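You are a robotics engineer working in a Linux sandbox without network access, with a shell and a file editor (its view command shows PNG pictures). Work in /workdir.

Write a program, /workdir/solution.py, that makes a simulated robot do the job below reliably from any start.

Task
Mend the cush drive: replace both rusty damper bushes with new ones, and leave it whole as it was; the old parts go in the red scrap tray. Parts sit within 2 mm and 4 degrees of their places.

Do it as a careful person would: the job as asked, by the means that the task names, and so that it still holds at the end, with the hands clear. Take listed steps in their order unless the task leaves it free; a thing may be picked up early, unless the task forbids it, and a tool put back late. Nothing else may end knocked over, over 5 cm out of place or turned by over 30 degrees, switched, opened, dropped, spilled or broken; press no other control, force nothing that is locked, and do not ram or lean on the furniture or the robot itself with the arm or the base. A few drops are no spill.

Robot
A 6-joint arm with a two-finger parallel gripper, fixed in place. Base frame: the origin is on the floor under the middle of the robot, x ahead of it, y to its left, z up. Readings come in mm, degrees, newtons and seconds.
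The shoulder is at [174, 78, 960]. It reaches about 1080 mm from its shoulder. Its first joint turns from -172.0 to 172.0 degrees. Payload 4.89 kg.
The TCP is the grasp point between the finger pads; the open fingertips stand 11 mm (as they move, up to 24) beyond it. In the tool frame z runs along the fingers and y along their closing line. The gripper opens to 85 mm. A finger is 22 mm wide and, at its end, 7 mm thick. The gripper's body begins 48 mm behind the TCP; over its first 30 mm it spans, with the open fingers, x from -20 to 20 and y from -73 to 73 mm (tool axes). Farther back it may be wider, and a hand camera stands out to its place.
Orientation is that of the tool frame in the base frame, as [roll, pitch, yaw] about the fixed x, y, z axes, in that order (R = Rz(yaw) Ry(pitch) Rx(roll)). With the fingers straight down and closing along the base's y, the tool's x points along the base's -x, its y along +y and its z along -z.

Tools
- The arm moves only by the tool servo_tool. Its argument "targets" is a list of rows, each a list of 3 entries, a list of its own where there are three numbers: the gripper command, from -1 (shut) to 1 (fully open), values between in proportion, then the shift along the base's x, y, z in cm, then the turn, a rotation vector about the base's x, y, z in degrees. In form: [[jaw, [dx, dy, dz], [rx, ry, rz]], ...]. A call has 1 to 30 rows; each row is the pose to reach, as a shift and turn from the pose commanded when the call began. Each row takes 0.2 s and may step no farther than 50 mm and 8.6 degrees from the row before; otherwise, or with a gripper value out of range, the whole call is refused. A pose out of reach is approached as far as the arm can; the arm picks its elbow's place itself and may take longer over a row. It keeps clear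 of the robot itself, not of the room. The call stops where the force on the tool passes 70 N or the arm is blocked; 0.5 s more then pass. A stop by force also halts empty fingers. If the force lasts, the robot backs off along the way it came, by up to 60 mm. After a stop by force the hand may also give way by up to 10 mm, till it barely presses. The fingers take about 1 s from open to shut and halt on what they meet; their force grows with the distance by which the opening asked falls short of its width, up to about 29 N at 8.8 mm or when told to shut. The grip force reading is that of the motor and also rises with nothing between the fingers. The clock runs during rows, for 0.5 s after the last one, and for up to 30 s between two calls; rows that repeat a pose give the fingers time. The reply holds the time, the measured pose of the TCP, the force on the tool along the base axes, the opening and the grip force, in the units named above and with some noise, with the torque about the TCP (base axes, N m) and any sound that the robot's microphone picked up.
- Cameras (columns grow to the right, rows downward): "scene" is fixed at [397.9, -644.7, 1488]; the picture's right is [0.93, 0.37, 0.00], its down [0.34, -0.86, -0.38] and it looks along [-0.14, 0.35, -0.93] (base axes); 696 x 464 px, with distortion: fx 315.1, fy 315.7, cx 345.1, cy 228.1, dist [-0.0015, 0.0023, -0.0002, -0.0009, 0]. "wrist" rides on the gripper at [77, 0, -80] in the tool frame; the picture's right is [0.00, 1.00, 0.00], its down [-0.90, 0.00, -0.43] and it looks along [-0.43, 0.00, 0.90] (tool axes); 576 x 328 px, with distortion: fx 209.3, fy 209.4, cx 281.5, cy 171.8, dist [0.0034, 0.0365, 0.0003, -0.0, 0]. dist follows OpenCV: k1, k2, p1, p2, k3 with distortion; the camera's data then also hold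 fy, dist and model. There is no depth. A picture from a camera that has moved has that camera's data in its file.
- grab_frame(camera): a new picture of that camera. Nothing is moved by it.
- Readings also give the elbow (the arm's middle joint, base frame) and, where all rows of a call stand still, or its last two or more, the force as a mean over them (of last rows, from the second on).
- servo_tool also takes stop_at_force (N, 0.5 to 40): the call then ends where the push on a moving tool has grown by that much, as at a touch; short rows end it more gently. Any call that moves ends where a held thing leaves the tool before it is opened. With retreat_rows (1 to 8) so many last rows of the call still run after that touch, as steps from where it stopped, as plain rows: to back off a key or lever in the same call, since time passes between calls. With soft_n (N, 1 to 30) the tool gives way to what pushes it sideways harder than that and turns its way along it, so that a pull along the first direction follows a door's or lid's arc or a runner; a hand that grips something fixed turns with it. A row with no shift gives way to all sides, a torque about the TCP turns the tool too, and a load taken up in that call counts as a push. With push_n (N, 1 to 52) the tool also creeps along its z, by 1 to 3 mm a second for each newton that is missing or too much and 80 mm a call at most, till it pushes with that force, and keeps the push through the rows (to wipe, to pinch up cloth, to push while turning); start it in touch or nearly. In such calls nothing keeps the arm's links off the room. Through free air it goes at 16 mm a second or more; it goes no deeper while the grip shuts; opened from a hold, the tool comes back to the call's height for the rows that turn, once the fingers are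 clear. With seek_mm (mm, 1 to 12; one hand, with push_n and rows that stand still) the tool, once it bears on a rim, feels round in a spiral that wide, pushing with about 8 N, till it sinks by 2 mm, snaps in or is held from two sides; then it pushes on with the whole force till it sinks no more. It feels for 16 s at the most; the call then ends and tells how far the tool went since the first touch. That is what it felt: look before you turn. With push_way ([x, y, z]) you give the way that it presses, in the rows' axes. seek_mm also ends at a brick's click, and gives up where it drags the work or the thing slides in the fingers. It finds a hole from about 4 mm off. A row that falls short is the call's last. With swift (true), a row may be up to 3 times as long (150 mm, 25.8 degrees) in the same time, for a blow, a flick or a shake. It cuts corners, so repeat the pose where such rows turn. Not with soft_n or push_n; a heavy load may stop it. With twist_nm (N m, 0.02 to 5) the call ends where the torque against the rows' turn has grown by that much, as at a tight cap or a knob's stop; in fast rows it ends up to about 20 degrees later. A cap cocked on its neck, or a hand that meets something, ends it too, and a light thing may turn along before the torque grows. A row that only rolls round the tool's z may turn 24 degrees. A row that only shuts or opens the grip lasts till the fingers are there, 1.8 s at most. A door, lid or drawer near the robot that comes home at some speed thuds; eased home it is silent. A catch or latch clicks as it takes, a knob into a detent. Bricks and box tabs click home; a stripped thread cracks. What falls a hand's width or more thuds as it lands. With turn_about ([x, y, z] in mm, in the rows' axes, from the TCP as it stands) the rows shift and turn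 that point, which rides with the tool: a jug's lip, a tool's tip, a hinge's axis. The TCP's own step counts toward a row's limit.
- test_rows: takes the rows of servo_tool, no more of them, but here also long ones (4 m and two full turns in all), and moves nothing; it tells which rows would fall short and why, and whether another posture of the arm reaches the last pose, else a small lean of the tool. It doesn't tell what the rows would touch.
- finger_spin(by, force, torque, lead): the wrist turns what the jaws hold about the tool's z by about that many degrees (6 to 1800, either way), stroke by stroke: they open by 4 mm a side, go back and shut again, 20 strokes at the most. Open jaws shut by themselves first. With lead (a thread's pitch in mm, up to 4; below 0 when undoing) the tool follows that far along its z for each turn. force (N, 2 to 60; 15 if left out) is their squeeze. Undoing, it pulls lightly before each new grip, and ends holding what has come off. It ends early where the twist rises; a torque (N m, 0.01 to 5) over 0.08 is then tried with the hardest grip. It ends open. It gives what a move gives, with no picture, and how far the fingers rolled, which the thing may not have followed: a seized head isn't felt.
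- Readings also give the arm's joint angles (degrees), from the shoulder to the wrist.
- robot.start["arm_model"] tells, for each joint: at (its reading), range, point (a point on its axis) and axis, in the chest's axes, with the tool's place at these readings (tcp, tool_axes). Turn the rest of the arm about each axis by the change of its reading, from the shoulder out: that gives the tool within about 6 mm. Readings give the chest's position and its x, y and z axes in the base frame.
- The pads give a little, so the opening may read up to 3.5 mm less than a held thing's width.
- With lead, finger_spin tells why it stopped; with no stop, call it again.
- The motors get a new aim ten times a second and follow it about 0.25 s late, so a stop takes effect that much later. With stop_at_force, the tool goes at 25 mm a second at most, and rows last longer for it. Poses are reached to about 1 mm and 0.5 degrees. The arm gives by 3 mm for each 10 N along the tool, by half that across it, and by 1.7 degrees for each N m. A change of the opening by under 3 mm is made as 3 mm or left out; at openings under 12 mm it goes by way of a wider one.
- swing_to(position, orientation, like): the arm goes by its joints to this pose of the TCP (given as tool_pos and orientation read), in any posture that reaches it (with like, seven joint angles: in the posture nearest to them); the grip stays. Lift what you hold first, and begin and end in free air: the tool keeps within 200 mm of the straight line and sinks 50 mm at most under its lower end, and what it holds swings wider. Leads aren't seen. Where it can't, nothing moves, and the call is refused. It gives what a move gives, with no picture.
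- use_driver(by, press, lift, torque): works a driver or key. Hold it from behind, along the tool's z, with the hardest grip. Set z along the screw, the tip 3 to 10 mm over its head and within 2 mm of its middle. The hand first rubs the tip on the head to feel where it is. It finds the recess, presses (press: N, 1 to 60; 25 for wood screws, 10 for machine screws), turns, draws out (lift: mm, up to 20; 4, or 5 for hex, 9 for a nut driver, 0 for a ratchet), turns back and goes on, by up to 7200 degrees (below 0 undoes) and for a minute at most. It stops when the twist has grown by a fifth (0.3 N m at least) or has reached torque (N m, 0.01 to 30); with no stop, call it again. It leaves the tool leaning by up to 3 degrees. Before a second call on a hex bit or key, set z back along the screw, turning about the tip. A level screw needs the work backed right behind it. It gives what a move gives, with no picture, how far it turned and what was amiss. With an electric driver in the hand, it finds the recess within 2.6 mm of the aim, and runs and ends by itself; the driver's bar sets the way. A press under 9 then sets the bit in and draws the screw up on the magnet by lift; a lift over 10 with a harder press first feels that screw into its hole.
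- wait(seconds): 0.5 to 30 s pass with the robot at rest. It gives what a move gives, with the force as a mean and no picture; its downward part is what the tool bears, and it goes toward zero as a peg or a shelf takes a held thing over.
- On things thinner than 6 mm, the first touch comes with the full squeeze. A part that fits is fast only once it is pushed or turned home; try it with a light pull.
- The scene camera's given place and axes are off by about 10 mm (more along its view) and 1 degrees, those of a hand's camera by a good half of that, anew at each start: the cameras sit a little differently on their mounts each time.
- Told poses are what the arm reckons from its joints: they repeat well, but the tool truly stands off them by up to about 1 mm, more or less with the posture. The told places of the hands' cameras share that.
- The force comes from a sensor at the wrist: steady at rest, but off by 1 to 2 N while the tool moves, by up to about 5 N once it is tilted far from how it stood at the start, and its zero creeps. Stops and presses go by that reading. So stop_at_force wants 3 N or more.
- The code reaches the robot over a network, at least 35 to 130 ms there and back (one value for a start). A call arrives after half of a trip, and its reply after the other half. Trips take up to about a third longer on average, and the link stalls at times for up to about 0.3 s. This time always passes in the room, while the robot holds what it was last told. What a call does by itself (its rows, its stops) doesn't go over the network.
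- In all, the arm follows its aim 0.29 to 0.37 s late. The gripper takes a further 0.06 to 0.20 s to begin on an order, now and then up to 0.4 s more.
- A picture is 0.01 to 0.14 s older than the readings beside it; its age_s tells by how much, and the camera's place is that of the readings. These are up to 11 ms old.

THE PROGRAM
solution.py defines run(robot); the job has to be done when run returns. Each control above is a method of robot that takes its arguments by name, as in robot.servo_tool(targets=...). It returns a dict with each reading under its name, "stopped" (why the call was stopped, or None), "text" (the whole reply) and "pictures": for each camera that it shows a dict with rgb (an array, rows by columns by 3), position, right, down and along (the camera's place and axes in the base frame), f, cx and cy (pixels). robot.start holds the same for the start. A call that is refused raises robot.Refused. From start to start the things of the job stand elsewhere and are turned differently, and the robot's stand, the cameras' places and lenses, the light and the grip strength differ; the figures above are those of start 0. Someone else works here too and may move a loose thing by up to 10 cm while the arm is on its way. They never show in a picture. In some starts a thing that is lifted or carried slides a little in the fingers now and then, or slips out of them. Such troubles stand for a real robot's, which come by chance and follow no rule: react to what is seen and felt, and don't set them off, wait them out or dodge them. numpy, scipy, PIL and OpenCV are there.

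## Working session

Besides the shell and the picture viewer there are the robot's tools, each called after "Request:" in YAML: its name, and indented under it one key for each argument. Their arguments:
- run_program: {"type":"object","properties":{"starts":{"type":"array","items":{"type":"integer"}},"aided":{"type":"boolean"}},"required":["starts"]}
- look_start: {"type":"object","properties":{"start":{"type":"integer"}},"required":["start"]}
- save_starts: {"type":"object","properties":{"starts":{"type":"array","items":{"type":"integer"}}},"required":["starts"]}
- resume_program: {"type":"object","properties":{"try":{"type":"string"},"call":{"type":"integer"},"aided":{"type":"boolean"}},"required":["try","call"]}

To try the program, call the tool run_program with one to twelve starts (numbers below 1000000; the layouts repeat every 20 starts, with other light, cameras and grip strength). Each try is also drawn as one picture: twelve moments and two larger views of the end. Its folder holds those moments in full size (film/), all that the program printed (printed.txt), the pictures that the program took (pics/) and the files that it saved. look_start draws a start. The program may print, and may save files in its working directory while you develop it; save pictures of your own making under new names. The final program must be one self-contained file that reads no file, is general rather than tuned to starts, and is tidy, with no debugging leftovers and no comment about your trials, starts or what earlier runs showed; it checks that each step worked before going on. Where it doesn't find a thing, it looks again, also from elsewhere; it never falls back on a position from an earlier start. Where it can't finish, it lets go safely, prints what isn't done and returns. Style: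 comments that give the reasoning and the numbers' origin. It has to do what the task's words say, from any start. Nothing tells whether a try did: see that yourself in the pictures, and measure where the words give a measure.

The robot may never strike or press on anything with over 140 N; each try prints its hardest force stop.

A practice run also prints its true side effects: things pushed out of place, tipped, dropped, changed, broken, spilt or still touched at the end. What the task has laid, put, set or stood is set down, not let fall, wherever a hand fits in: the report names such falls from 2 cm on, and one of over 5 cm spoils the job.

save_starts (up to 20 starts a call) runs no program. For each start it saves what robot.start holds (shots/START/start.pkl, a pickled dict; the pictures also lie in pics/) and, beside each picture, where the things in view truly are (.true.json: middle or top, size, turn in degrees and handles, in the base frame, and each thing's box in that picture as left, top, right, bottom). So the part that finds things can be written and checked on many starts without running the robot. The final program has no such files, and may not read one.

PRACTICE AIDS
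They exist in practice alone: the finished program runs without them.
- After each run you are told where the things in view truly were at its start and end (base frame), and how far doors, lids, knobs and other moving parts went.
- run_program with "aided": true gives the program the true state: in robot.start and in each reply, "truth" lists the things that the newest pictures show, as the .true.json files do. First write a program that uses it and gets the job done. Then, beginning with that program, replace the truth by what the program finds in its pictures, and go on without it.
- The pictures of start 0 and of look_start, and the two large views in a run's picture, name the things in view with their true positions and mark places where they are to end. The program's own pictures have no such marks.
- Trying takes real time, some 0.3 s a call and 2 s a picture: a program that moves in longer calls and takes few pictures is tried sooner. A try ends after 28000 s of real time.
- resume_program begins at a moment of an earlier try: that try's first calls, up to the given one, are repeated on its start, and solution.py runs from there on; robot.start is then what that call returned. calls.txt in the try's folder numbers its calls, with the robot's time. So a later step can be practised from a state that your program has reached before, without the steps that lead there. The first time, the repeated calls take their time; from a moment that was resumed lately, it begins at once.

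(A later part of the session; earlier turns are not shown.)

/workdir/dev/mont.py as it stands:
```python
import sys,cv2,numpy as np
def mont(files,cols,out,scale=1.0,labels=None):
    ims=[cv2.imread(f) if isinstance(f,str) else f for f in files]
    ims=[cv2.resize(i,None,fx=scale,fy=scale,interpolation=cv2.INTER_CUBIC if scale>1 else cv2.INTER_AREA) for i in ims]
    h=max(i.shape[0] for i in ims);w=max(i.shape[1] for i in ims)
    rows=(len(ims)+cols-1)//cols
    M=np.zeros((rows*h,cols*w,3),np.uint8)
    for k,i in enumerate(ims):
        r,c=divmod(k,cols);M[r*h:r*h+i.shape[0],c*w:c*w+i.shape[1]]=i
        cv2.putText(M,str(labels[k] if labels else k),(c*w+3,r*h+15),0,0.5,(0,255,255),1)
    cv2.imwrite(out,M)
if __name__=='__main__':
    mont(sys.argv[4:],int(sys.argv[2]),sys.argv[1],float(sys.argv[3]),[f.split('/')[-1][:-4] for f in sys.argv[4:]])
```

View /workdir/dev/a.png

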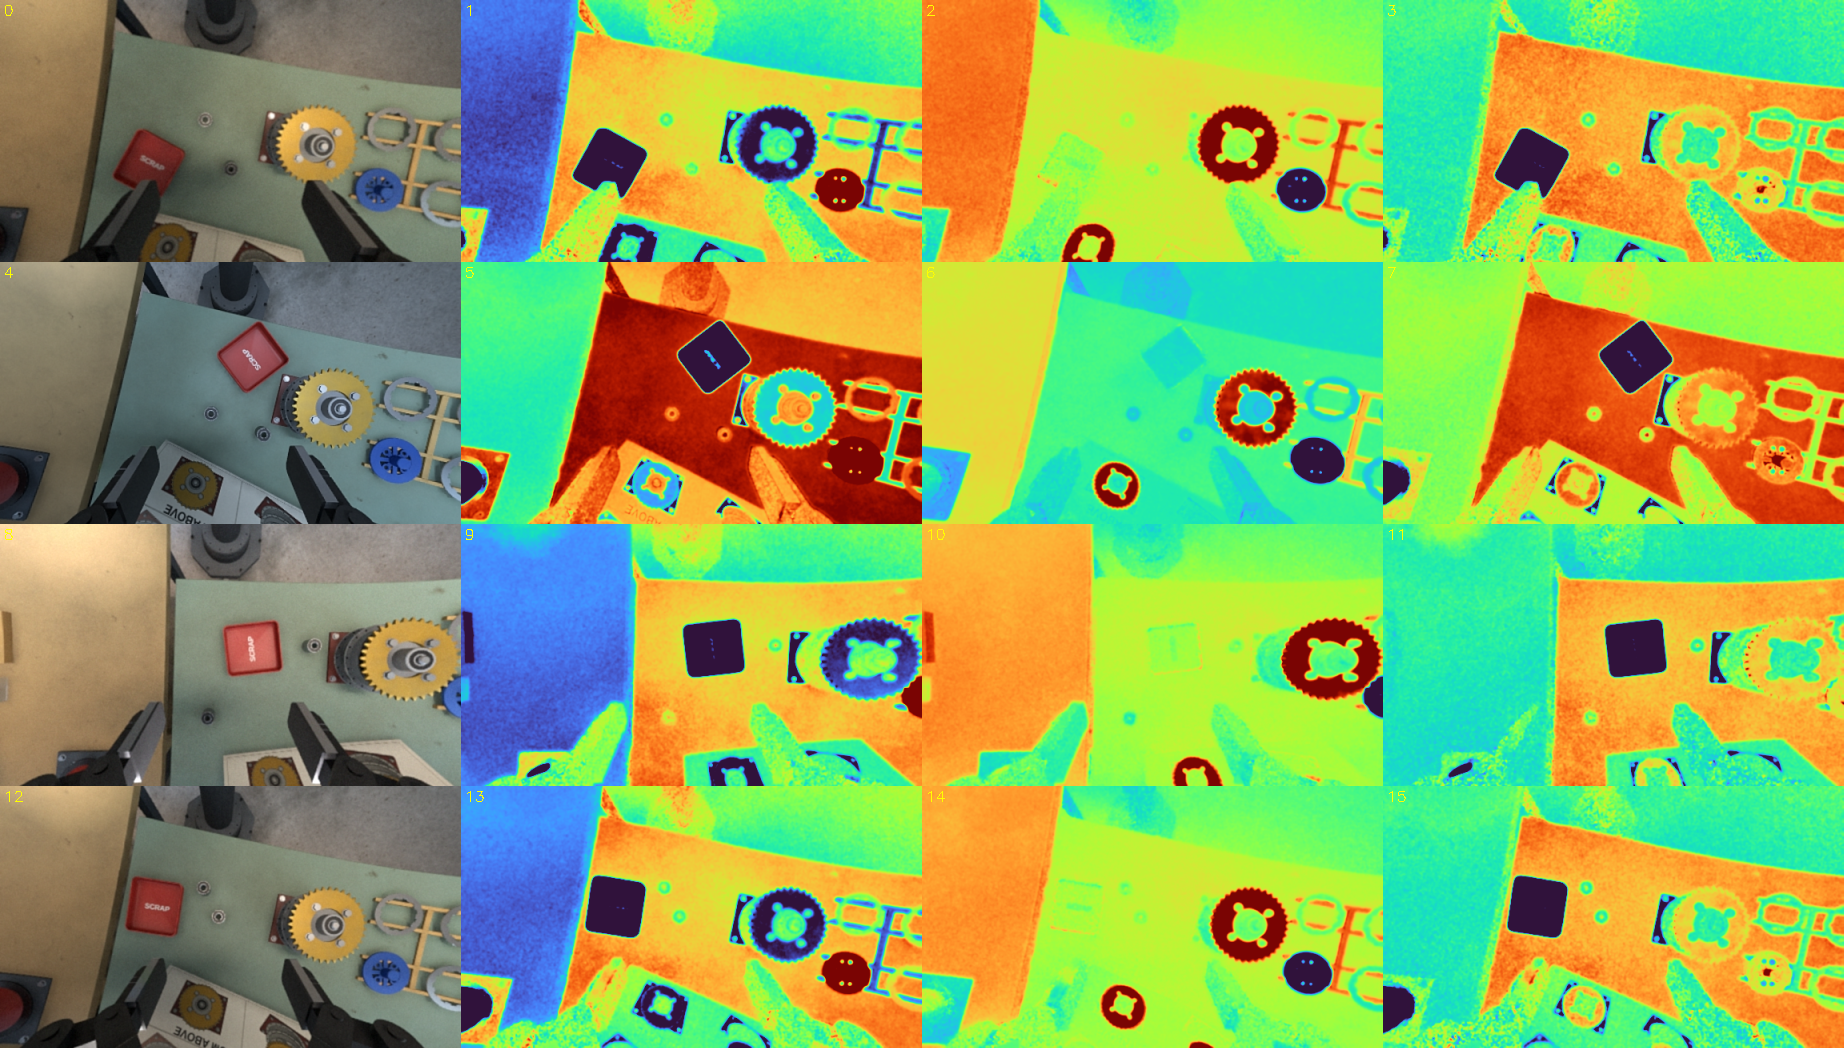

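```bash
cd /workdir
mkdir -p dev/parts; cd dev; cat > parts/10_head.py <<'E'
"""Mend the cush drive: lift the sprocket carrier off, swap the rusty damper bushes, refit it.

Lengths are in mm, angles in degrees, forces in N, places in the robot's base frame.
"""
import cv2
import numpy as np
from scipy import ndimage
from scipy.optimize import least_squares
from scipy.spatial.transform import Rotation

UP = np.array([0.0, 0.0, 1.0])

# The parts, as measured by camera and by touch. Heights count from the bench top.
BUSH_R, BUSH_H = 16.0, 31.0
POCKET_CIRCLE = 42.0      # radius on which the four pockets, and the carrier's pins, lie
POCKET_RIM = 71.0
BUSH_SEATED = 83.0        # top of a bush that is home: it stands 12 proud of its pocket
AXLE_TOP = 121.5
HUB_R = 76.0
CARRIER_H = 54.0          # from the pins' ends to the top of the boss
BOSS_SEATED = 116.0       # top of the boss when the carrier is home
BOSS_R = 21.0
FLANGE_DROP = 24.0        # the flange round the boss lies this far under the boss's top
DISC_DROP = 24.0          # and so does the yellow sprocket's upper face
DISC_R = 76.0
TRAY_SIDE, TRAY_RIM, TRAY_FLOOR = 125.0, 26.0, 4.0

# Circular edges on the top faces: (radius, +1 where it gets brighter outward, else -1).
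BOSS_EDGES = ((16.85, 1),)
BUSH_EDGES = ((8.5, -1), (14.5, 1))


class GiveUp(Exception):
    """The job can't go on."""


class Slipped(Exception):
    """The held part has left the fingers."""


def heading(angle):
    return np.array([np.cos(np.radians(angle)), np.sin(np.radians(angle)), 0.0])


def bearing(vector):
    return float(np.degrees(np.arctan2(vector[1], vector[0])))


def wrap(angle, period=360.0):
    return (angle + period / 2) % period - period / 2


def at_height(point, z):
    return np.array([point[0], point[1], z], float)


def apart(a, b):
    """Distance seen from above."""
    return float(np.hypot(a[0] - b[0], a[1] - b[1]))


def turn(vector):
    return Rotation.from_rotvec(vector, degrees=True).as_matrix()


def pointing_down(yaw):
    """Tool axes with the fingers down and the hand camera standing out toward `yaw`."""
    x = heading(yaw)
    return np.column_stack([x, np.cross(-UP, x), -UP])


def tip_reach(opening):
    """How far the fingertips stand beyond the TCP (felt on a table at these openings)."""
    return float(np.interp(opening, [20, 32, 42, 55, 70, 85], [24.0, 23.0, 22.1, 20.0, 16.2, 10.7]))


E
cat > parts/20_arm.py <<'E'
# ---------------------------------------------------------------------------------- the arm

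class Arm:
    """Straight moves to absolute poses, on top of servo_tool's relative rows."""

    def __init__(self, robot):
        self.robot = robot
        self.note(robot.start)
        self.aim, self.aim_axes = self.pos, self.axes
        self.jaw = self.opening
        self.holding = None       # width of the held part
        self.base = np.array(robot.start["arm_model"]["point"][0]) + robot.start["chest position"]

    def note(self, reply):
        self.pos = np.array(reply["tool_pos"], float)
        self.axes = Rotation.from_euler("xyz", reply["orientation"], degrees=True).as_matrix()
        self.force = np.array(reply.get("mean force", reply["contact_force"]), float)
        self.opening = reply["opening"]

    def easy_yaw(self, point):
        """Camera toward the robot: mid-range for the wrist, and away from what stands behind."""
        return bearing(self.base - point)

    def reach(self, z):
        """Radius round the first joint that the upright tool reaches. From the arm model: upper
        arm and forearm are 817 together (800 keeps the elbow bent), and the wrist lies 100 inside
        and 242 above the TCP."""
        return 100.0 + np.sqrt(max(800.0 ** 2 - (z + 242.0 - self.base[2]) ** 2, 0.0))

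    def within_reach(self, point):
        """The point, drawn in toward the robot as far as needed."""
        share = min(1.0, self.reach(point[2]) / apart(point, self.base))
        return at_height(self.base + (point - self.base) * share, point[2])

    def send(self, shifts, turns, **options):
        """One servo call. Returns why it stopped, or an empty string."""
        jaw = float(np.clip(self.jaw / 42.5 - 1.0, -1.0, 1.0))
        rows = [[jaw, (s / 10.0).tolist(), t.tolist()] for s, t in zip(shifts, turns)]
        reply = self.robot.servo_tool(targets=rows, **options)
        self.note(reply)
        stopped = reply["stopped"] or ""
        end, end_axes = self.aim + shifts[-1], turn(turns[-1]) @ self.aim_axes
        if "measured one" in stopped or (not stopped and np.linalg.norm(self.pos - end) > 8.0):
            end, end_axes = self.pos, self.axes
        elif stopped:
            length = max(float(shifts[-1] @ shifts[-1]), 1e-6)
            share = float(np.clip((self.pos - self.aim) @ shifts[-1] / length, 0.0, 1.0))
            end, end_axes = self.aim + shifts[-1] * share, turn(turns[-1] * share) @ self.aim_axes
        # Each call lands about 0.4 off its aim, independently, so the aim is kept by dead
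        # reckoning; in free air it is drawn gently to the reading so that it can't drift.
        if not options:
            end = end + 0.2 * (self.pos - end)
            lean = Rotation.from_matrix(self.axes @ end_axes.T).as_rotvec(degrees=True)
            end_axes = turn(0.2 * lean) @ end_axes
        self.aim, self.aim_axes = end, end_axes
        if self.holding and ("left the tool" in stopped or self.opening < self.holding - 6.0):
            self.holding = None
            raise Slipped
        return stopped

    def travel(self, point, axes, step, **options):
        """Rows along a straight line, at most `step` and 7 degrees each, 30 to a call."""
        axes = self.aim_axes if axes is None else axes
        for _ in range(6):
            shift = point - self.aim
            spin = Rotation.from_matrix(axes @ self.aim_axes.T).as_rotvec(degrees=True)
            count = int(np.ceil(max(np.linalg.norm(shift) / step, np.linalg.norm(spin) / 7.0, 1.0)))
            shares = np.arange(1, min(count, 30) + 1)[:, None] / count
            stopped = self.send(shift * shares, spin * shares, **options)
            if stopped or count <= 30:
                break
        return stopped

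    def go(self, point, axes=None, step=30.0):
        """Move through free air. A row out of reach ends a call silently, so arrival is checked."""
        if axes is not None:
            # The last joint has no full turn, so long turns pass through its mid-range.
            easy = self.easy_yaw((self.aim + point) / 2)
            now, then = (wrap(bearing(a[:, 0]) - easy) for a in (self.aim_axes, axes))
            if abs(now - then) > 170.0:
                self.travel((self.aim + point) / 2, pointing_down(easy + (now + then) / 2), step)
        stopped = self.travel(point, axes, step)
        if not stopped and np.linalg.norm(self.pos - point) > 4.0:
            stopped = self.travel(point, axes, step)
        if stopped or np.linalg.norm(self.pos - point) > 4.0:
            raise GiveUp(f"the arm didn't get to {np.round(point)} ({stopped or 'out of reach'})")

    def feel(self, point, force, axes=None):
        """Move slowly until the push has grown by `force`. True if something was met."""
        return bool(self.travel(point, axes, 2.5, stop_at_force=force))

    def rise(self, z, step=15.0):
        if z > self.aim[2] + 1.0:
            self.go(self.within_reach(at_height(self.aim, z)), step=step)

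    def stay(self, rows=1, **options):
        return self.send(np.zeros((rows, 3)), np.zeros((rows, 3)), **options)

    def open(self, opening):
        self.holding = None
        if abs(opening - self.jaw) > 0.5:
            self.jaw = opening
            self.stay()

    def shut_on(self, width):
        """Grip with full force. True if the opening is that of the part."""
        self.jaw = 0.0
        self.stay()
        if abs(self.opening - width) < 2.0:
            self.holding = width
        return self.holding is not None


E
cat > parts/30_view.py <<'E'
# ------------------------------------------------------------------------------ the cameras

def lens(picture, points):
    """Pixels of points given in the camera's axes (OpenCV's distortion model)."""
    depth = np.maximum(points[..., 2], 1.0)
    x, y = np.clip(points[..., 0] / depth, -3, 3), np.clip(points[..., 1] / depth, -3, 3)
    k1, k2, p1, p2, k3 = picture.get("dist", np.zeros(5))
    r2 = x * x + y * y
    gain = 1 + r2 * (k1 + r2 * (k2 + r2 * k3))
    u = x * gain + 2 * p1 * x * y + p2 * (r2 + 2 * x * x)
    v = y * gain + p1 * (r2 + 2 * y * y) + 2 * p2 * x * y
    return np.stack([picture["f"] * u + picture["cx"],
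                     picture.get("fy", picture["f"]) * v + picture["cy"]], -1)


def told_axes(picture):
    return Rotation.from_matrix(np.column_stack(
        [picture["right"], picture["down"], picture["along"]])).as_matrix()


def box(xs, ys, zs):
    return np.array([[x, y, z] for x in xs for y in ys for z in zs], float)


class Mount:
    """The hand camera's place on the tool: the told one plus a correction (shift, turn)."""

    def __init__(self, picture, tool_pos, tool_axes):
        self.told_pos = tool_axes.T @ (picture["position"] - tool_pos)
        self.told_axes = tool_axes.T @ told_axes(picture)
        self.correction = np.zeros(6)

    def pose(self, tool_pos, tool_axes):
        return (tool_pos + tool_axes @ (self.told_pos + self.correction[:3]),
                tool_axes @ turn(self.correction[3:]) @ self.told_axes)


class View:
    """A picture with its camera's pose. A hand-camera view follows later mount corrections.

    Colours are judged by red = ln(R/G) and yellow = ln(G/B), which shade doesn't change. The
    light's cast adds a constant to each; `cast` takes it off again.
    """

    def __init__(self, picture, cast=(0.0, 0.0), mount=None, tool=None, opening=85.0, held=None):
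        self.picture, self.mount, self.tool = picture, mount, tool
        rgb = picture["rgb"].astype(np.float32)
        self.grey = rgb.mean(2)
        logs = np.log(cv2.GaussianBlur(rgb, (0, 0), 0.8) + 6.0)
        self.light = logs.mean(2)
        self.red = logs[..., 0] - logs[..., 1] - np.float32(cast[0])
        self.yellow = logs[..., 1] - logs[..., 2] - np.float32(cast[1])
        self.clear = np.ones(self.grey.shape, np.uint8)
        self.clear[[0, 1, -2, -1]] = self.clear[:, [0, 1, -2, -1]] = 0
        if mount:
            self.hide_hand(opening, held)

    def pose(self):
        if self.mount:
            return self.mount.pose(*self.tool)
        return np.array(self.picture["position"], float), told_axes(self.picture)

    def hide_hand(self, opening, held):
        """Mask the fingers, their links and a held bush, each as a slightly generous block."""
        half, tip = opening / 2, tip_reach(opening)
        blocks = [box((-18, 18), (-18, 18), (tip - 14, tip + 24))] if held == 2 * BUSH_R else []
        for side in (-1, 1):
            pad = box((-13, 13), (side * (half - 1.5), side * (half + 9)), (tip + 2,))
            knuckle = box((-16, 16), (side * (half - 1.5), side * (half + 21)), (tip - 39,))
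            link = box((-21, 21), (side * max(half - 20, 8), side * 72), (-58,))
            blocks += [np.vstack([pad, knuckle]), np.vstack([knuckle, link])]
        for block in blocks:
            pixels = self.project(self.tool[0] + block @ self.tool[1].T)
            cv2.fillConvexPoly(self.clear, cv2.convexHull(np.round(pixels).astype(np.int32)), 0)

    def project(self, points):
        pos, axes = self.pose()
        return lens(self.picture, (np.asarray(points, float) - pos) @ axes)

    def lookup(self, points):
        """A function that reads any layer of the picture at these points, and which are seen."""
        pixels = self.project(points).astype(np.float32)
        grid = pixels.reshape(-1, pixels.shape[-2], 2)

        def read(layer, mode=cv2.INTER_LINEAR):
            border = cv2.BORDER_CONSTANT if layer is self.clear else cv2.BORDER_REPLICATE
            return cv2.remap(layer, grid, None, mode, borderMode=border).reshape(pixels.shape[:-1])

        return read, read(self.clear, cv2.INTER_NEAREST) > 0


def level_grid(centre, half, cell, axes=np.eye(3)):
    """Points of a square patch of plane; its columns run along x and its rows along y."""
    ticks = np.arange(-round(half / cell), round(half / cell) + 1) * cell
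    x, y = np.meshgrid(ticks, ticks)
    return centre + x[..., None] * axes[:, 0] + y[..., None] * axes[:, 1]


def correlate(image, kernel):
    return cv2.filter2D(image.astype(np.float32), -1, kernel.astype(np.float32),
                        borderType=cv2.BORDER_CONSTANT)


def peak(score):
    return np.unravel_index(np.argmax(score), score.shape)


def colour_cast(picture):
    """The cast that brings the green bench top to its own colour, red -0.115 and yellow 0.115."""
    view = View(picture)
    green, warm = (view.yellow - view.red) / 2, (view.yellow + view.red) / 2
    bench = (abs(green - 0.12) < 0.04) & (abs(warm) < 0.17) & (view.grey > 50)
    if bench.sum() < 2000:
        return 0.0, 0.0
    return np.median(view.red[bench]) + 0.115, np.median(view.yellow[bench]) - 0.115


# ------------------------------------------------------------------------- finding the parts

def find_sprocket(view, around, half, heights):
    """Best match of a level yellow annulus, grey inside, of the sprocket's size. The size sets
    the height, and rules out the smaller sprockets printed on the leaflet.
    Returns (contrast, centre); the real one scores over 0.25."""
    cell = 4.0
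    radius = np.linalg.norm(level_grid(np.zeros(3), 96, cell), axis=-1)
    zones = [(radius > 52) & (radius < 69), radius < 28, (radius > 77) & (radius < 92)]
    best = (-1.0, None)
    for z in heights:
        grid = level_grid(at_height(around, z), half, cell)
        read, seen = view.lookup(grid)
        colour = np.clip(read(view.yellow), 0.0, 0.7) * seen
        shares = [correlate(seen, zone / zone.sum()) for zone in zones]
        ring, inside, outside = (correlate(colour, zone / zone.sum()) / np.maximum(share, 0.01)
                                 for zone, share in zip(zones, shares))
        score = (ring - np.maximum(inside, outside) - 0.3 * (inside + outside)) * (shares[0] > 0.6)
        if score.max() > best[0]:
            best = (float(score.max()), grid[peak(score)])
    return best


def find_rings(view, guess, edges, search, axes=np.eye(3)):
    """Centre of concentric edges on the plane through `guess`, to about 0.1 pixel.
    Returns (centre, size as a share of the true size), or None if they aren't there."""
    cell, outer = 0.5, max(r for r, _ in edges) + 2.0
    grid = level_grid(guess, search + outer, cell, axes)
    read, seen = view.lookup(grid)
    # First the place where most gradients point the right way, whatever their strength.
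    dy, dx = np.gradient(np.log(cv2.GaussianBlur(read(view.grey), (0, 0), 1.0) + 8.0))
    weight = seen / (np.hypot(dx, dy) + 0.03)
    x, y, _ = np.moveaxis(level_grid(np.zeros(3), outer, cell), -1, 0)
    radius = np.hypot(x, y) + 1e-6
    kernel = sum(sign * np.exp(-(radius - r) ** 2 / 0.5) for r, sign in edges)
    kernel /= abs(kernel).sum() * radius
    score = correlate(dx * weight, kernel * x) + correlate(dy * weight, kernel * y)
    score[np.linalg.norm(grid - guess, axis=-1) > search] = -1.0
    centre = grid[peak(score)]
    # Then the edges along 48 spokes, and circles through them that shed outliers.
    spokes = np.array([heading(a) for a in np.arange(0, 360, 7.5)])
    along = np.arange(-2.0, 2.01, 0.1)
    for _ in range(2):
        terms, found, valid = [], [], []
        for r, sign in edges:
            read, seen = view.lookup(centre + (spokes @ axes.T)[:, None] * (r + along)[:, None])
            slope = sign * ndimage.gaussian_filter1d(read(view.grey, cv2.INTER_CUBIC), 3.0, order=1,
                                                     mode="nearest")
            crest = np.clip(slope - 0.6 * slope.max(1, keepdims=True), 0.0, None) + 1e-9
            found.append(crest @ along / crest.sum(1))
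            valid.append(seen.all(1) & (slope.max(1) > 0.15))
            terms.append(np.column_stack([spokes[:, :2], np.full(len(spokes), r)]))
        terms, found, valid = np.vstack(terms), np.concatenate(found), np.concatenate(valid)
        weight = valid.astype(float)
        for _ in range(6):
            fit = np.linalg.lstsq(terms * weight[:, None], found * weight, rcond=None)[0]
            miss = terms @ fit - found
            weight = valid / np.hypot(1.0, miss / 0.2)
        centre = centre + axes[:, :2] @ fit[:2]
    QUALITY.append((round(float(score.max()), 2), round(float(np.mean(valid & (abs(miss) < 0.5))), 2), round(1 + fit[2], 3)))  # DEV
    if score.max() < 0.3 or np.mean(valid & (abs(miss) < 0.5)) < 0.55:
        return None
    return centre, 1.0 + fit[2]


E
cat > t1.py <<'E'
import pickle,json,time,sys
QUALITY=[]
for f in ('10_head','20_arm','30_view'): exec(open(f'parts/{f}.py').read())
for s in range(20):
    d=pickle.load(open(f'../shots/{s}/start.pkl','rb'))
    T=json.load(open(f'../shots/{s}/pics/000_scene.true.json'))['things']; c=np.array([t['centre'] for t in T if 'carrier' in t['name']][0])
    t=time.time()
    v=View(d['pictures']['scene'],colour_cast(d['pictures']['scene']))
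    sc,p=find_sprocket(v,np.array([60,0,0]),1000,np.arange(700,980,20))
    print(s,round(sc,2),(p-c).round(),round(time.time()-t,1),np.round(colour_cast(d['pictures']['scene']),2))
from mont import mont
ims=[]
for f,o,h in (('004_start1/hub0',85,None),('004_start1/parked',70,None),('004_start1/held1',42,42),('005_start1/g3',32,32.0)):
    pic=pickle.load(open(f'../runs/{f}.pkl','rb'))['pictures']['wrist']
    M0=Rotation.from_matrix(np.column_stack([[0,1,0],[-0.9028,0,-0.43],[-0.43,0,0.9028]])).as_matrix()
    R=told_axes(pic)@M0.T; p=pic['position']-R@[77,0,-80.5]
    m=Mount(pic,p,R); m.correction[:3]=[0,-2,-1]
    v=View(pic,mount=m,tool=(p,R),opening=o,held=h)
    im=pic['rgb'][:,:,::-1].copy(); im[v.clear==0,2]+=60; ims.append(im)
mont(ims,2,'a.png',1.2)
E
python3 t1.py
```

```text
0 0.46 [ 6. -7. -9.] 1.1 [0.09 0.09]
1 0.55 [ 1.  2. -9.] 1.1 [-0.04 -0.05]
2 0.53 [ 3.  1. 11.] 1.1 [ 0.01 -0.01]
3 0.53 [ 3. -6. -9.] 1.1 [-0.05 -0.02]
4 0.51 [ 3.  6. 11.] 1.1 [ 0.01 -0.02]
5 0.48 [-22.  12.  11.] 1.1 [-0.03 -0.07]
6 0.5 [-7. -5. 11.] 1.1 [-0.04 -0.08]
7 0.53 [ -3. -14.  31.] 1.0 [0.04 0.04]
8 0.48 [ 6. 17. 11.] 1.0 [-0.02  0.01]
9 0.53 [ 1. 10. 11.] 1.0 [-0.07 -0.09]
10 0.52 [  3. -10.  11.] 1.1 [0.06 0.03]
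11 0.51 [ 3. 10. -9.] 1.0 [-0.03 -0.02]
12 0.49 [ 4.  1. 11.] 1.1 [ 0.04 -0.01]
13 0.53 [ 1.  6. 11.] 1.1 [0.   0.05]
14 0.52 [ 9.  2. 11.] 1.1 [-0.04 -0.08]
15 0.54 [13. -2. 31.] 1.1 [-0.03 -0.04]
16 0.52 [-6. -7. -9.] 1.1 [-0.04 -0.03]
17 0.5 [  4. -13.  11.] 1.1 [0.04 0.03]
18 0.55 [-3.  6. 11.] 1.0 [-0.   -0.03]
19 0.51 [-9. 10. 31.] 1.1 [-0.01  0.  ]
```

View /workdir/dev/a.png

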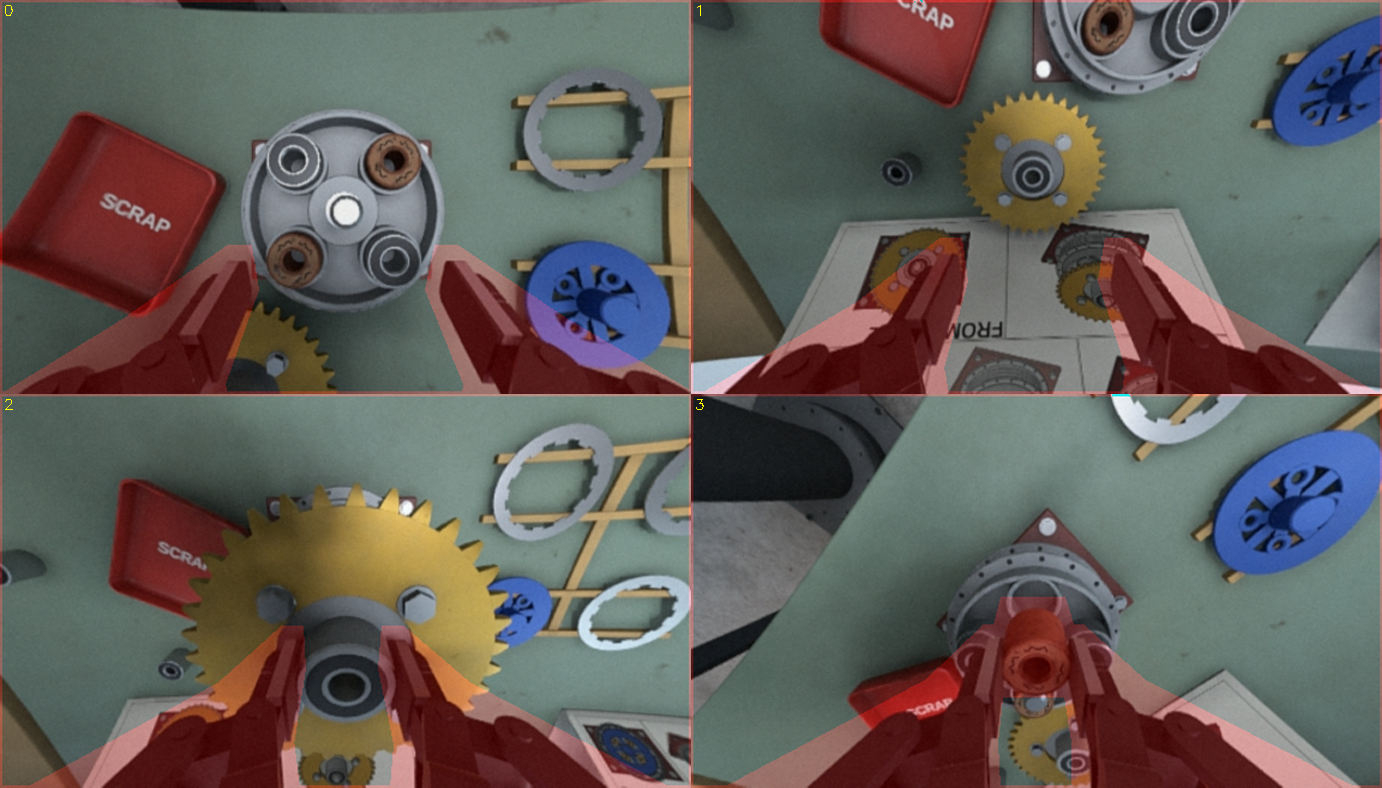

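```bash
cd /workdir/dev; python3 - <<'E'
s=open('parts/30_view.py').read()
old=s[s.index("            knuckle = box("):s.index("        for block in blocks:")]
new='''            knuckle = box((-14, 14), (side * (half - 1), side * (half + 15)), (tip - 39,))
            link = box((-15, 15), (side * max(half - 14, 12), side * 66), (-58,))
            blocks += [np.vstack([pad, knuckle]), np.vstack([knuckle, link])]
'''
s=s.replace(old,new)
open('parts/30_view.py','w').write(s)
E
cat > parts/40_find.py <<'E'
def carrier_turn(view, boss, axes=np.eye(3)):
    """Direction of a pin (they repeat every 90 degrees), from the bolt heads over the pins: the
    four gaps in the yellow. Counted about the carrier's axis from the first of `axes`."""
    angles = np.arange(0.0, 360.0, 1.0)
    spokes = np.array([heading(a) for a in angles]) @ axes.T
    radii = POCKET_CIRCLE + np.arange(-5.0, 5.1, 1.0)
    centre = boss - (DISC_DROP - 2.0) * axes[:, 2]
    read, seen = view.lookup(centre + spokes[:, None] * radii[:, None])
    grey = (np.clip((0.5 - read(view.yellow)) / 0.3, 0, 1) * seen).mean(1)
    return float(np.degrees(np.angle(grey @ np.exp(4j * np.radians(angles)))) / 4)


def bare_bench(view):
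    """Pixels that show the bench top: its green (grey things have none, the wooden bench is much
    warmer), and about as bright as their surroundings."""
    green = cv2.GaussianBlur((view.yellow - view.red) / 2, (0, 0), 1.0)
    warm = cv2.GaussianBlur((view.yellow + view.red) / 2, (0, 0), 1.0)
    bare = ((abs(green - 0.125) < 0.055) & (abs(warm) < 0.1)).astype(np.float32)
    for _ in range(2):
        around = (cv2.GaussianBlur(view.light * bare, (0, 0), 7.0)
                  / np.maximum(cv2.GaussianBlur(bare, (0, 0), 7.0), 1e-3))
        bare *= abs(view.light - around) < 0.17
    return bare


def tray_red(view):
    """The tray is far redder (0.65 and more) than rust and has none of its yellow."""
    return ((view.red > 0.4) & (view.yellow < 0.25)).astype(np.float32)


def rust_brown(view):
    return ((view.red > 0.28) & (view.yellow > 0.2) & (view.yellow < view.red + 0.12)
            & (view.yellow > 0.4 * view.red)).astype(np.float32)


def overlay(views, layer, grid):
    """Over the views that see each grid point: the sum of a layer's values, and their number."""
    total, count = np.zeros(grid.shape[:2]), np.zeros(grid.shape[:2])
    for view in views:
        read, seen = view.lookup(grid)
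        total += read(layer(view)) * seen
        count += seen
    return total, count


def find_tray(views, around, half, drive):
    """Best match of a red square at the height of the tray's rim: (centre, turn), or None.
    The drive's own dark red base plate is left out."""
    cell = 3.0
    grid = level_grid(around + TRAY_RIM * UP * 0.8, half, cell)
    total, count = overlay(views, tray_red, grid)
    red = (2 * total - count) / np.maximum(count, 1)
    red[np.linalg.norm((grid - drive)[..., :2], axis=-1) < 100] = -1.0
    patch = level_grid(np.zeros(3), 105, cell)
    best = (0.0, None)
    for angle in np.arange(0, 90, 3.0):
        out = np.maximum(abs(patch @ heading(angle)), abs(patch @ heading(angle + 90)))
        inside, border = out < TRAY_SIDE / 2, (out >= TRAY_SIDE / 2) & (out < TRAY_SIDE / 2 + 12)
        score = correlate(red, (inside * 1.0 - border) / (inside.sum() + border.sum()))
        if score.max() > best[0]:
            best = (score.max(), (at_height(grid[peak(score)], around[2]), angle))
    QUALITY.append(('tray', round(float(best[0]), 2)))  # DEV
    return best[1] if best[0] > 0.5 else None


class BenchMap:
    """What a few views tell about the bench round the drive, as a grid seen from above."""

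    CELL = 3.0

    def __init__(self, views, drive):
        self.views, self.drive = views, drive
        self.grid = level_grid(drive, 640, self.CELL)
        # A spot is free if any view shows the bench there. Specks are stains.
        total, _ = overlay(views, bare_bench, self.grid)
        taken = ndimage.binary_opening(total < 0.5, np.ones((3, 3)))
        labels, count = ndimage.label(taken)
        sizes = np.bincount(labels.ravel()) * self.CELL ** 2
        self.free = ~taken | (sizes[labels] < 250)
        # The bench is the convex outline of the large free area next to the drive.
        labels, count = ndimage.label(ndimage.binary_opening(self.free, np.ones((5, 5))))
        near = np.bincount(labels[self.distance(drive) < 250], minlength=count + 1)
        near[0] = 0
        cells = np.argwhere(np.isin(labels, np.flatnonzero(near >= 0.2 * max(near.max(), 1))))
        top = np.zeros(self.free.shape, np.uint8)
        if len(cells):
            cv2.fillConvexPoly(top, cv2.convexHull(cells[:, ::-1].astype(np.int32)), 1)
        self.top = top > 0

    def distance(self, point):
        return np.linalg.norm((self.grid - point)[..., :2], axis=-1)

    def room(self, allowed):
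        """For each cell, the distance to the nearest one that isn't allowed."""
        return ndimage.distance_transform_edt(allowed) * self.CELL

    def small_things(self, known):
        """Places of bush-sized things that stand alone on the bench, likeliest first.
        `known` marks the cells of things that are already accounted for."""
        grid = self.grid + (BUSH_H - 3) * UP
        total, count = overlay(self.views, bare_bench, grid)
        solid = (count - total) / np.maximum(count, 1)
        radius = np.linalg.norm(level_grid(np.zeros(3), 45, self.CELL), axis=-1)
        core, ring = radius < 14, (radius > 30) & (radius < 44)
        rest = self.top & ~known
        score = (correlate(solid, core / core.sum())
                 - correlate(solid * rest, ring) / np.maximum(correlate(rest, ring), 1) * 1.5)
        score[self.room(rest) < 9] = 0.0
        places = []
        while score.max() > 0.3 and len(places) < 6:
            places.append(self.grid[peak(score)])
            QUALITY.append(('thing', places[-1].round().tolist(), round(float(score.max()), 2)))  # DEV
            score[self.distance(places[-1]) < 30] = 0.0
        return places


E
cat > t2.py <<'E'
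import pickle,json,time,sys
QUALITY=[]
for f in ('10_head','20_arm','30_view','40_find'): exec(open(f'parts/{f}.py').read())
from mont import mont
ims=[];lab=[]
for s in [0,2,3,5,6,8,10,11,13,15,16,17]:
    D=pickle.load(open(f'../runs/007_start{s}/log.pkl','rb'));L=D['log']
    m=Mount(L[0]['pic'],L[0]['p'],L[0]['R']); cast=colour_cast(L[1]['pic'])
    V=[View(e['pic'],cast,m,(e['p'],e['R'])) for e in L]
    drive=at_height(D['c'],740); t=time.time()
    B=BenchMap(V[:4],drive); QUALITY.clear()
    tr=find_tray(V[:4],drive,600,drive)
    known=(B.distance(drive)<100)
    if tr: known|=np.maximum(abs((B.grid-tr[0])@heading(tr[1])),abs((B.grid-tr[0])@heading(tr[1]+90)))<70
    P=B.small_things(known)
    T=D['start']['truth']
    print(s,round(time.time()-t,1),tr and (tr[0].round(),tr[1]),QUALITY,[t.get('centre',t.get('top'))[:2] for t in T if t['name'] in ('damper bush','cush scrap')])
    im=np.zeros(B.free.shape+(3,),'u1'); im[B.top]=(0,0,160); im[B.free]=(0,160,0); im[known]//=2
    for p in P: cv2.circle(im,tuple(((p-B.grid[0,0])[:2]/3).astype(int).tolist()),8,(255,255,255))
    ims.append(im);lab.append(s)
mont(ims,4,'a.png',1,lab)
E
python3 t2.py
```

```text
0 0.5 (array([ -23., -790.,  740.]), np.float64(69.0)) [('tray', 0.71), ('thing', [88.0, -670.0, 740.0], 1.0), ('thing', [169.0, -769.0, 740.0], 0.99), ('thing', [877.0, -838.0, 740.0], 0.69), ('thing', [664.0, -577.0, 740.0], 0.66), ('thing', [772.0, -733.0, 740.0], 0.63), ('thing', [775.0, -916.0, 740.0], 0.61)] [[167.0, -772.0], [90.0, -671.0], [-20.0, -795.0]]
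2 0.4 (array([496., 350., 740.]), np.float64(78.0)) [('tray', 0.8), ('thing', [670.0, 401.0, 740.0], 0.92), ('thing', [427.0, 563.0, 740.0], 0.87), ('thing', [94.0, 593.0, 740.0], 0.64), ('thing', [145.0, 644.0, 740.0], 0.63), ('thing', [-128.0, 713.0, 740.0], 0.63), ('thing', [-2.0, 686.0, 740.0], 0.61)] [[664.0, 405.0], [425.0, 568.0], [491.0, 354.0]]
3 0.4 (array([ 672., -153.,  740.]), np.float64(69.0)) [('tray', 0.8), ('thing', [546.0, 42.0, 740.0], 0.99), ('thing', [702.0, 87.0, 740.0], 0.99), ('thing', [411.0, 642.0, 740.0], 0.65), ('thing', [486.0, 408.0, 740.0], 0.62), ('thing', [555.0, 405.0, 740.0], 0.61), ('thing', [483.0, 543.0, 740.0], 0.6)] [[705.0, 85.0], [545.0, 41.0], [555.0, 180.0], [669.0, -156.0]]
5 0.4 (array([290., 500., 740.]), np.float64(6.0)) [('tray', 0.8), ('thing', [446.0, 563.0, 740.0], 1.0), ('thing', [368.0, 668.0, 740.0], 0.94), ('thing', [11.0, 977.0, 740.0], 0.74), ('thing', [188.0, 1106.0, 740.0], 0.71), ('thing', [-145.0, 1013.0, 740.0], 0.64), ('thing', [-157.0, 815.0, 740.0], 0.63)] [[362.0, 664.0], [440.0, 559.0], [288.0, 498.0]]
6 0.4 (array([468., 426., 740.]), np.float64(45.0)) [('tray', 0.82), ('thing', [285.0, 501.0, 740.0], 0.99), ('thing', [-87.0, 975.0, 740.0], 0.85), ('thing', [633.0, 528.0, 740.0], 0.84), ('thing', [-12.0, 696.0, 740.0], 0.65), ('thing', [60.0, 912.0, 740.0], 0.62), ('thing', [39.0, 747.0, 740.0], 0.61)] [[283.0, 500.0], [639.0, 526.0], [194.0, 591.0], [471.0, 424.0]]
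8 0.4 (array([ 129., -591.,  740.]), np.float64(87.0)) [('tray', 0.81), ('thing', [342.0, -603.0, 740.0], 1.0), ('thing', [237.0, -558.0, 740.0], 0.98), ('thing', [801.0, -864.0, 740.0], 0.9), ('thing', [819.0, -405.0, 740.0], 0.67), ('thing', [696.0, -480.0, 740.0], 0.62), ('thing', [687.0, -549.0, 740.0], 0.59)] [[346.0, -611.0], [238.0, -565.0], [130.0, -600.0]]
10 0.4 (array([445., 579., 740.]), np.float64(54.0)) [('tray', 0.8), ('thing', [634.0, 624.0, 740.0], 0.99), ('thing', [346.0, 663.0, 740.0], 0.96), ('thing', [100.0, 1092.0, 740.0], 0.77), ('thing', [85.0, 1014.0, 740.0], 0.71), ('thing', [76.0, 909.0, 740.0], 0.67), ('thing', [76.0, 831.0, 740.0], 0.63)] [[633.0, 623.0], [337.0, 666.0], [444.0, 576.0]]
11 0.4 (array([ 408., -338.,  740.]), np.float64(36.0)) [('tray', 0.79), ('thing', [561.0, -395.0, 740.0], 0.99), ('thing', [381.0, -560.0, 740.0], 0.92), ('thing', [1068.0, -218.0, 740.0], 0.72), ('thing', [666.0, -8.0, 740.0], 0.63), ('thing', [1038.0, -206.0, 740.0], 0.62), ('thing', [717.0, -62.0, 740.0], 0.62)] [[561.0, -402.0], [379.0, -568.0], [405.0, -347.0]]
13 0.4 (array([741., -84., 740.]), np.float64(69.0)) [('tray', 0.76), ('thing', [873.0, 39.0, 740.0], 0.97), ('thing', [894.0, -165.0, 740.0], 0.94), ('thing', [1047.0, 534.0, 740.0], 0.62), ('thing', [1083.0, 546.0, 740.0], 0.61), ('thing', [702.0, 408.0, 740.0], 0.6), ('thing', [558.0, 651.0, 740.0], 0.6)] [[875.0, 37.0], [896.0, -166.0], [705.0, 180.0], [742.0, -86.0]]
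15 0.4 (array([496.,  -6., 740.]), np.float64(30.0)) [('tray', 0.81), ('thing', [643.0, 45.0, 740.0], 0.99), ('thing', [637.0, -81.0, 740.0], 0.97), ('thing', [361.0, 642.0, 740.0], 0.68), ('thing', [628.0, 582.0, 740.0], 0.65), ('thing', [508.0, 408.0, 740.0], 0.61), ('thing', [433.0, 408.0, 740.0], 0.59)] [[639.0, -77.0], [645.0, 47.0], [505.0, 180.0], [498.0, -4.0]]
16 0.4 (array([  50., -664.,  740.]), np.float64(0.0)) [('tray', 0.84), ('thing', [227.0, -775.0, 740.0], 1.0), ('thing', [233.0, -637.0, 740.0], 0.99), ('thing', [710.0, -511.0, 740.0], 0.71), ('thing', [314.0, -634.0, 740.0], 0.63), ('thing', [311.0, -730.0, 740.0], 0.61), ('thing', [728.0, -586.0, 740.0], 0.6)] [[236.0, -777.0], [242.0, -637.0], [381.0, -655.0], [55.0, -665.0]]
17 0.4 (array([ 428., -447.,  740.]), np.float64(48.0)) [('tray', 0.81), ('thing', [533.0, -330.0, 740.0], 0.96), ('thing', [1013.0, 96.0, 740.0], 0.95), ('thing', [455.0, -324.0, 740.0], 0.94), ('thing', [959.0, -24.0, 740.0], 0.81), ('thing', [944.0, 51.0, 740.0], 0.72), ('thing', [734.0, 39.0, 740.0], 0.61)] [[457.0, -322.0], [534.0, -330.0], [430.0, -445.0]]
```

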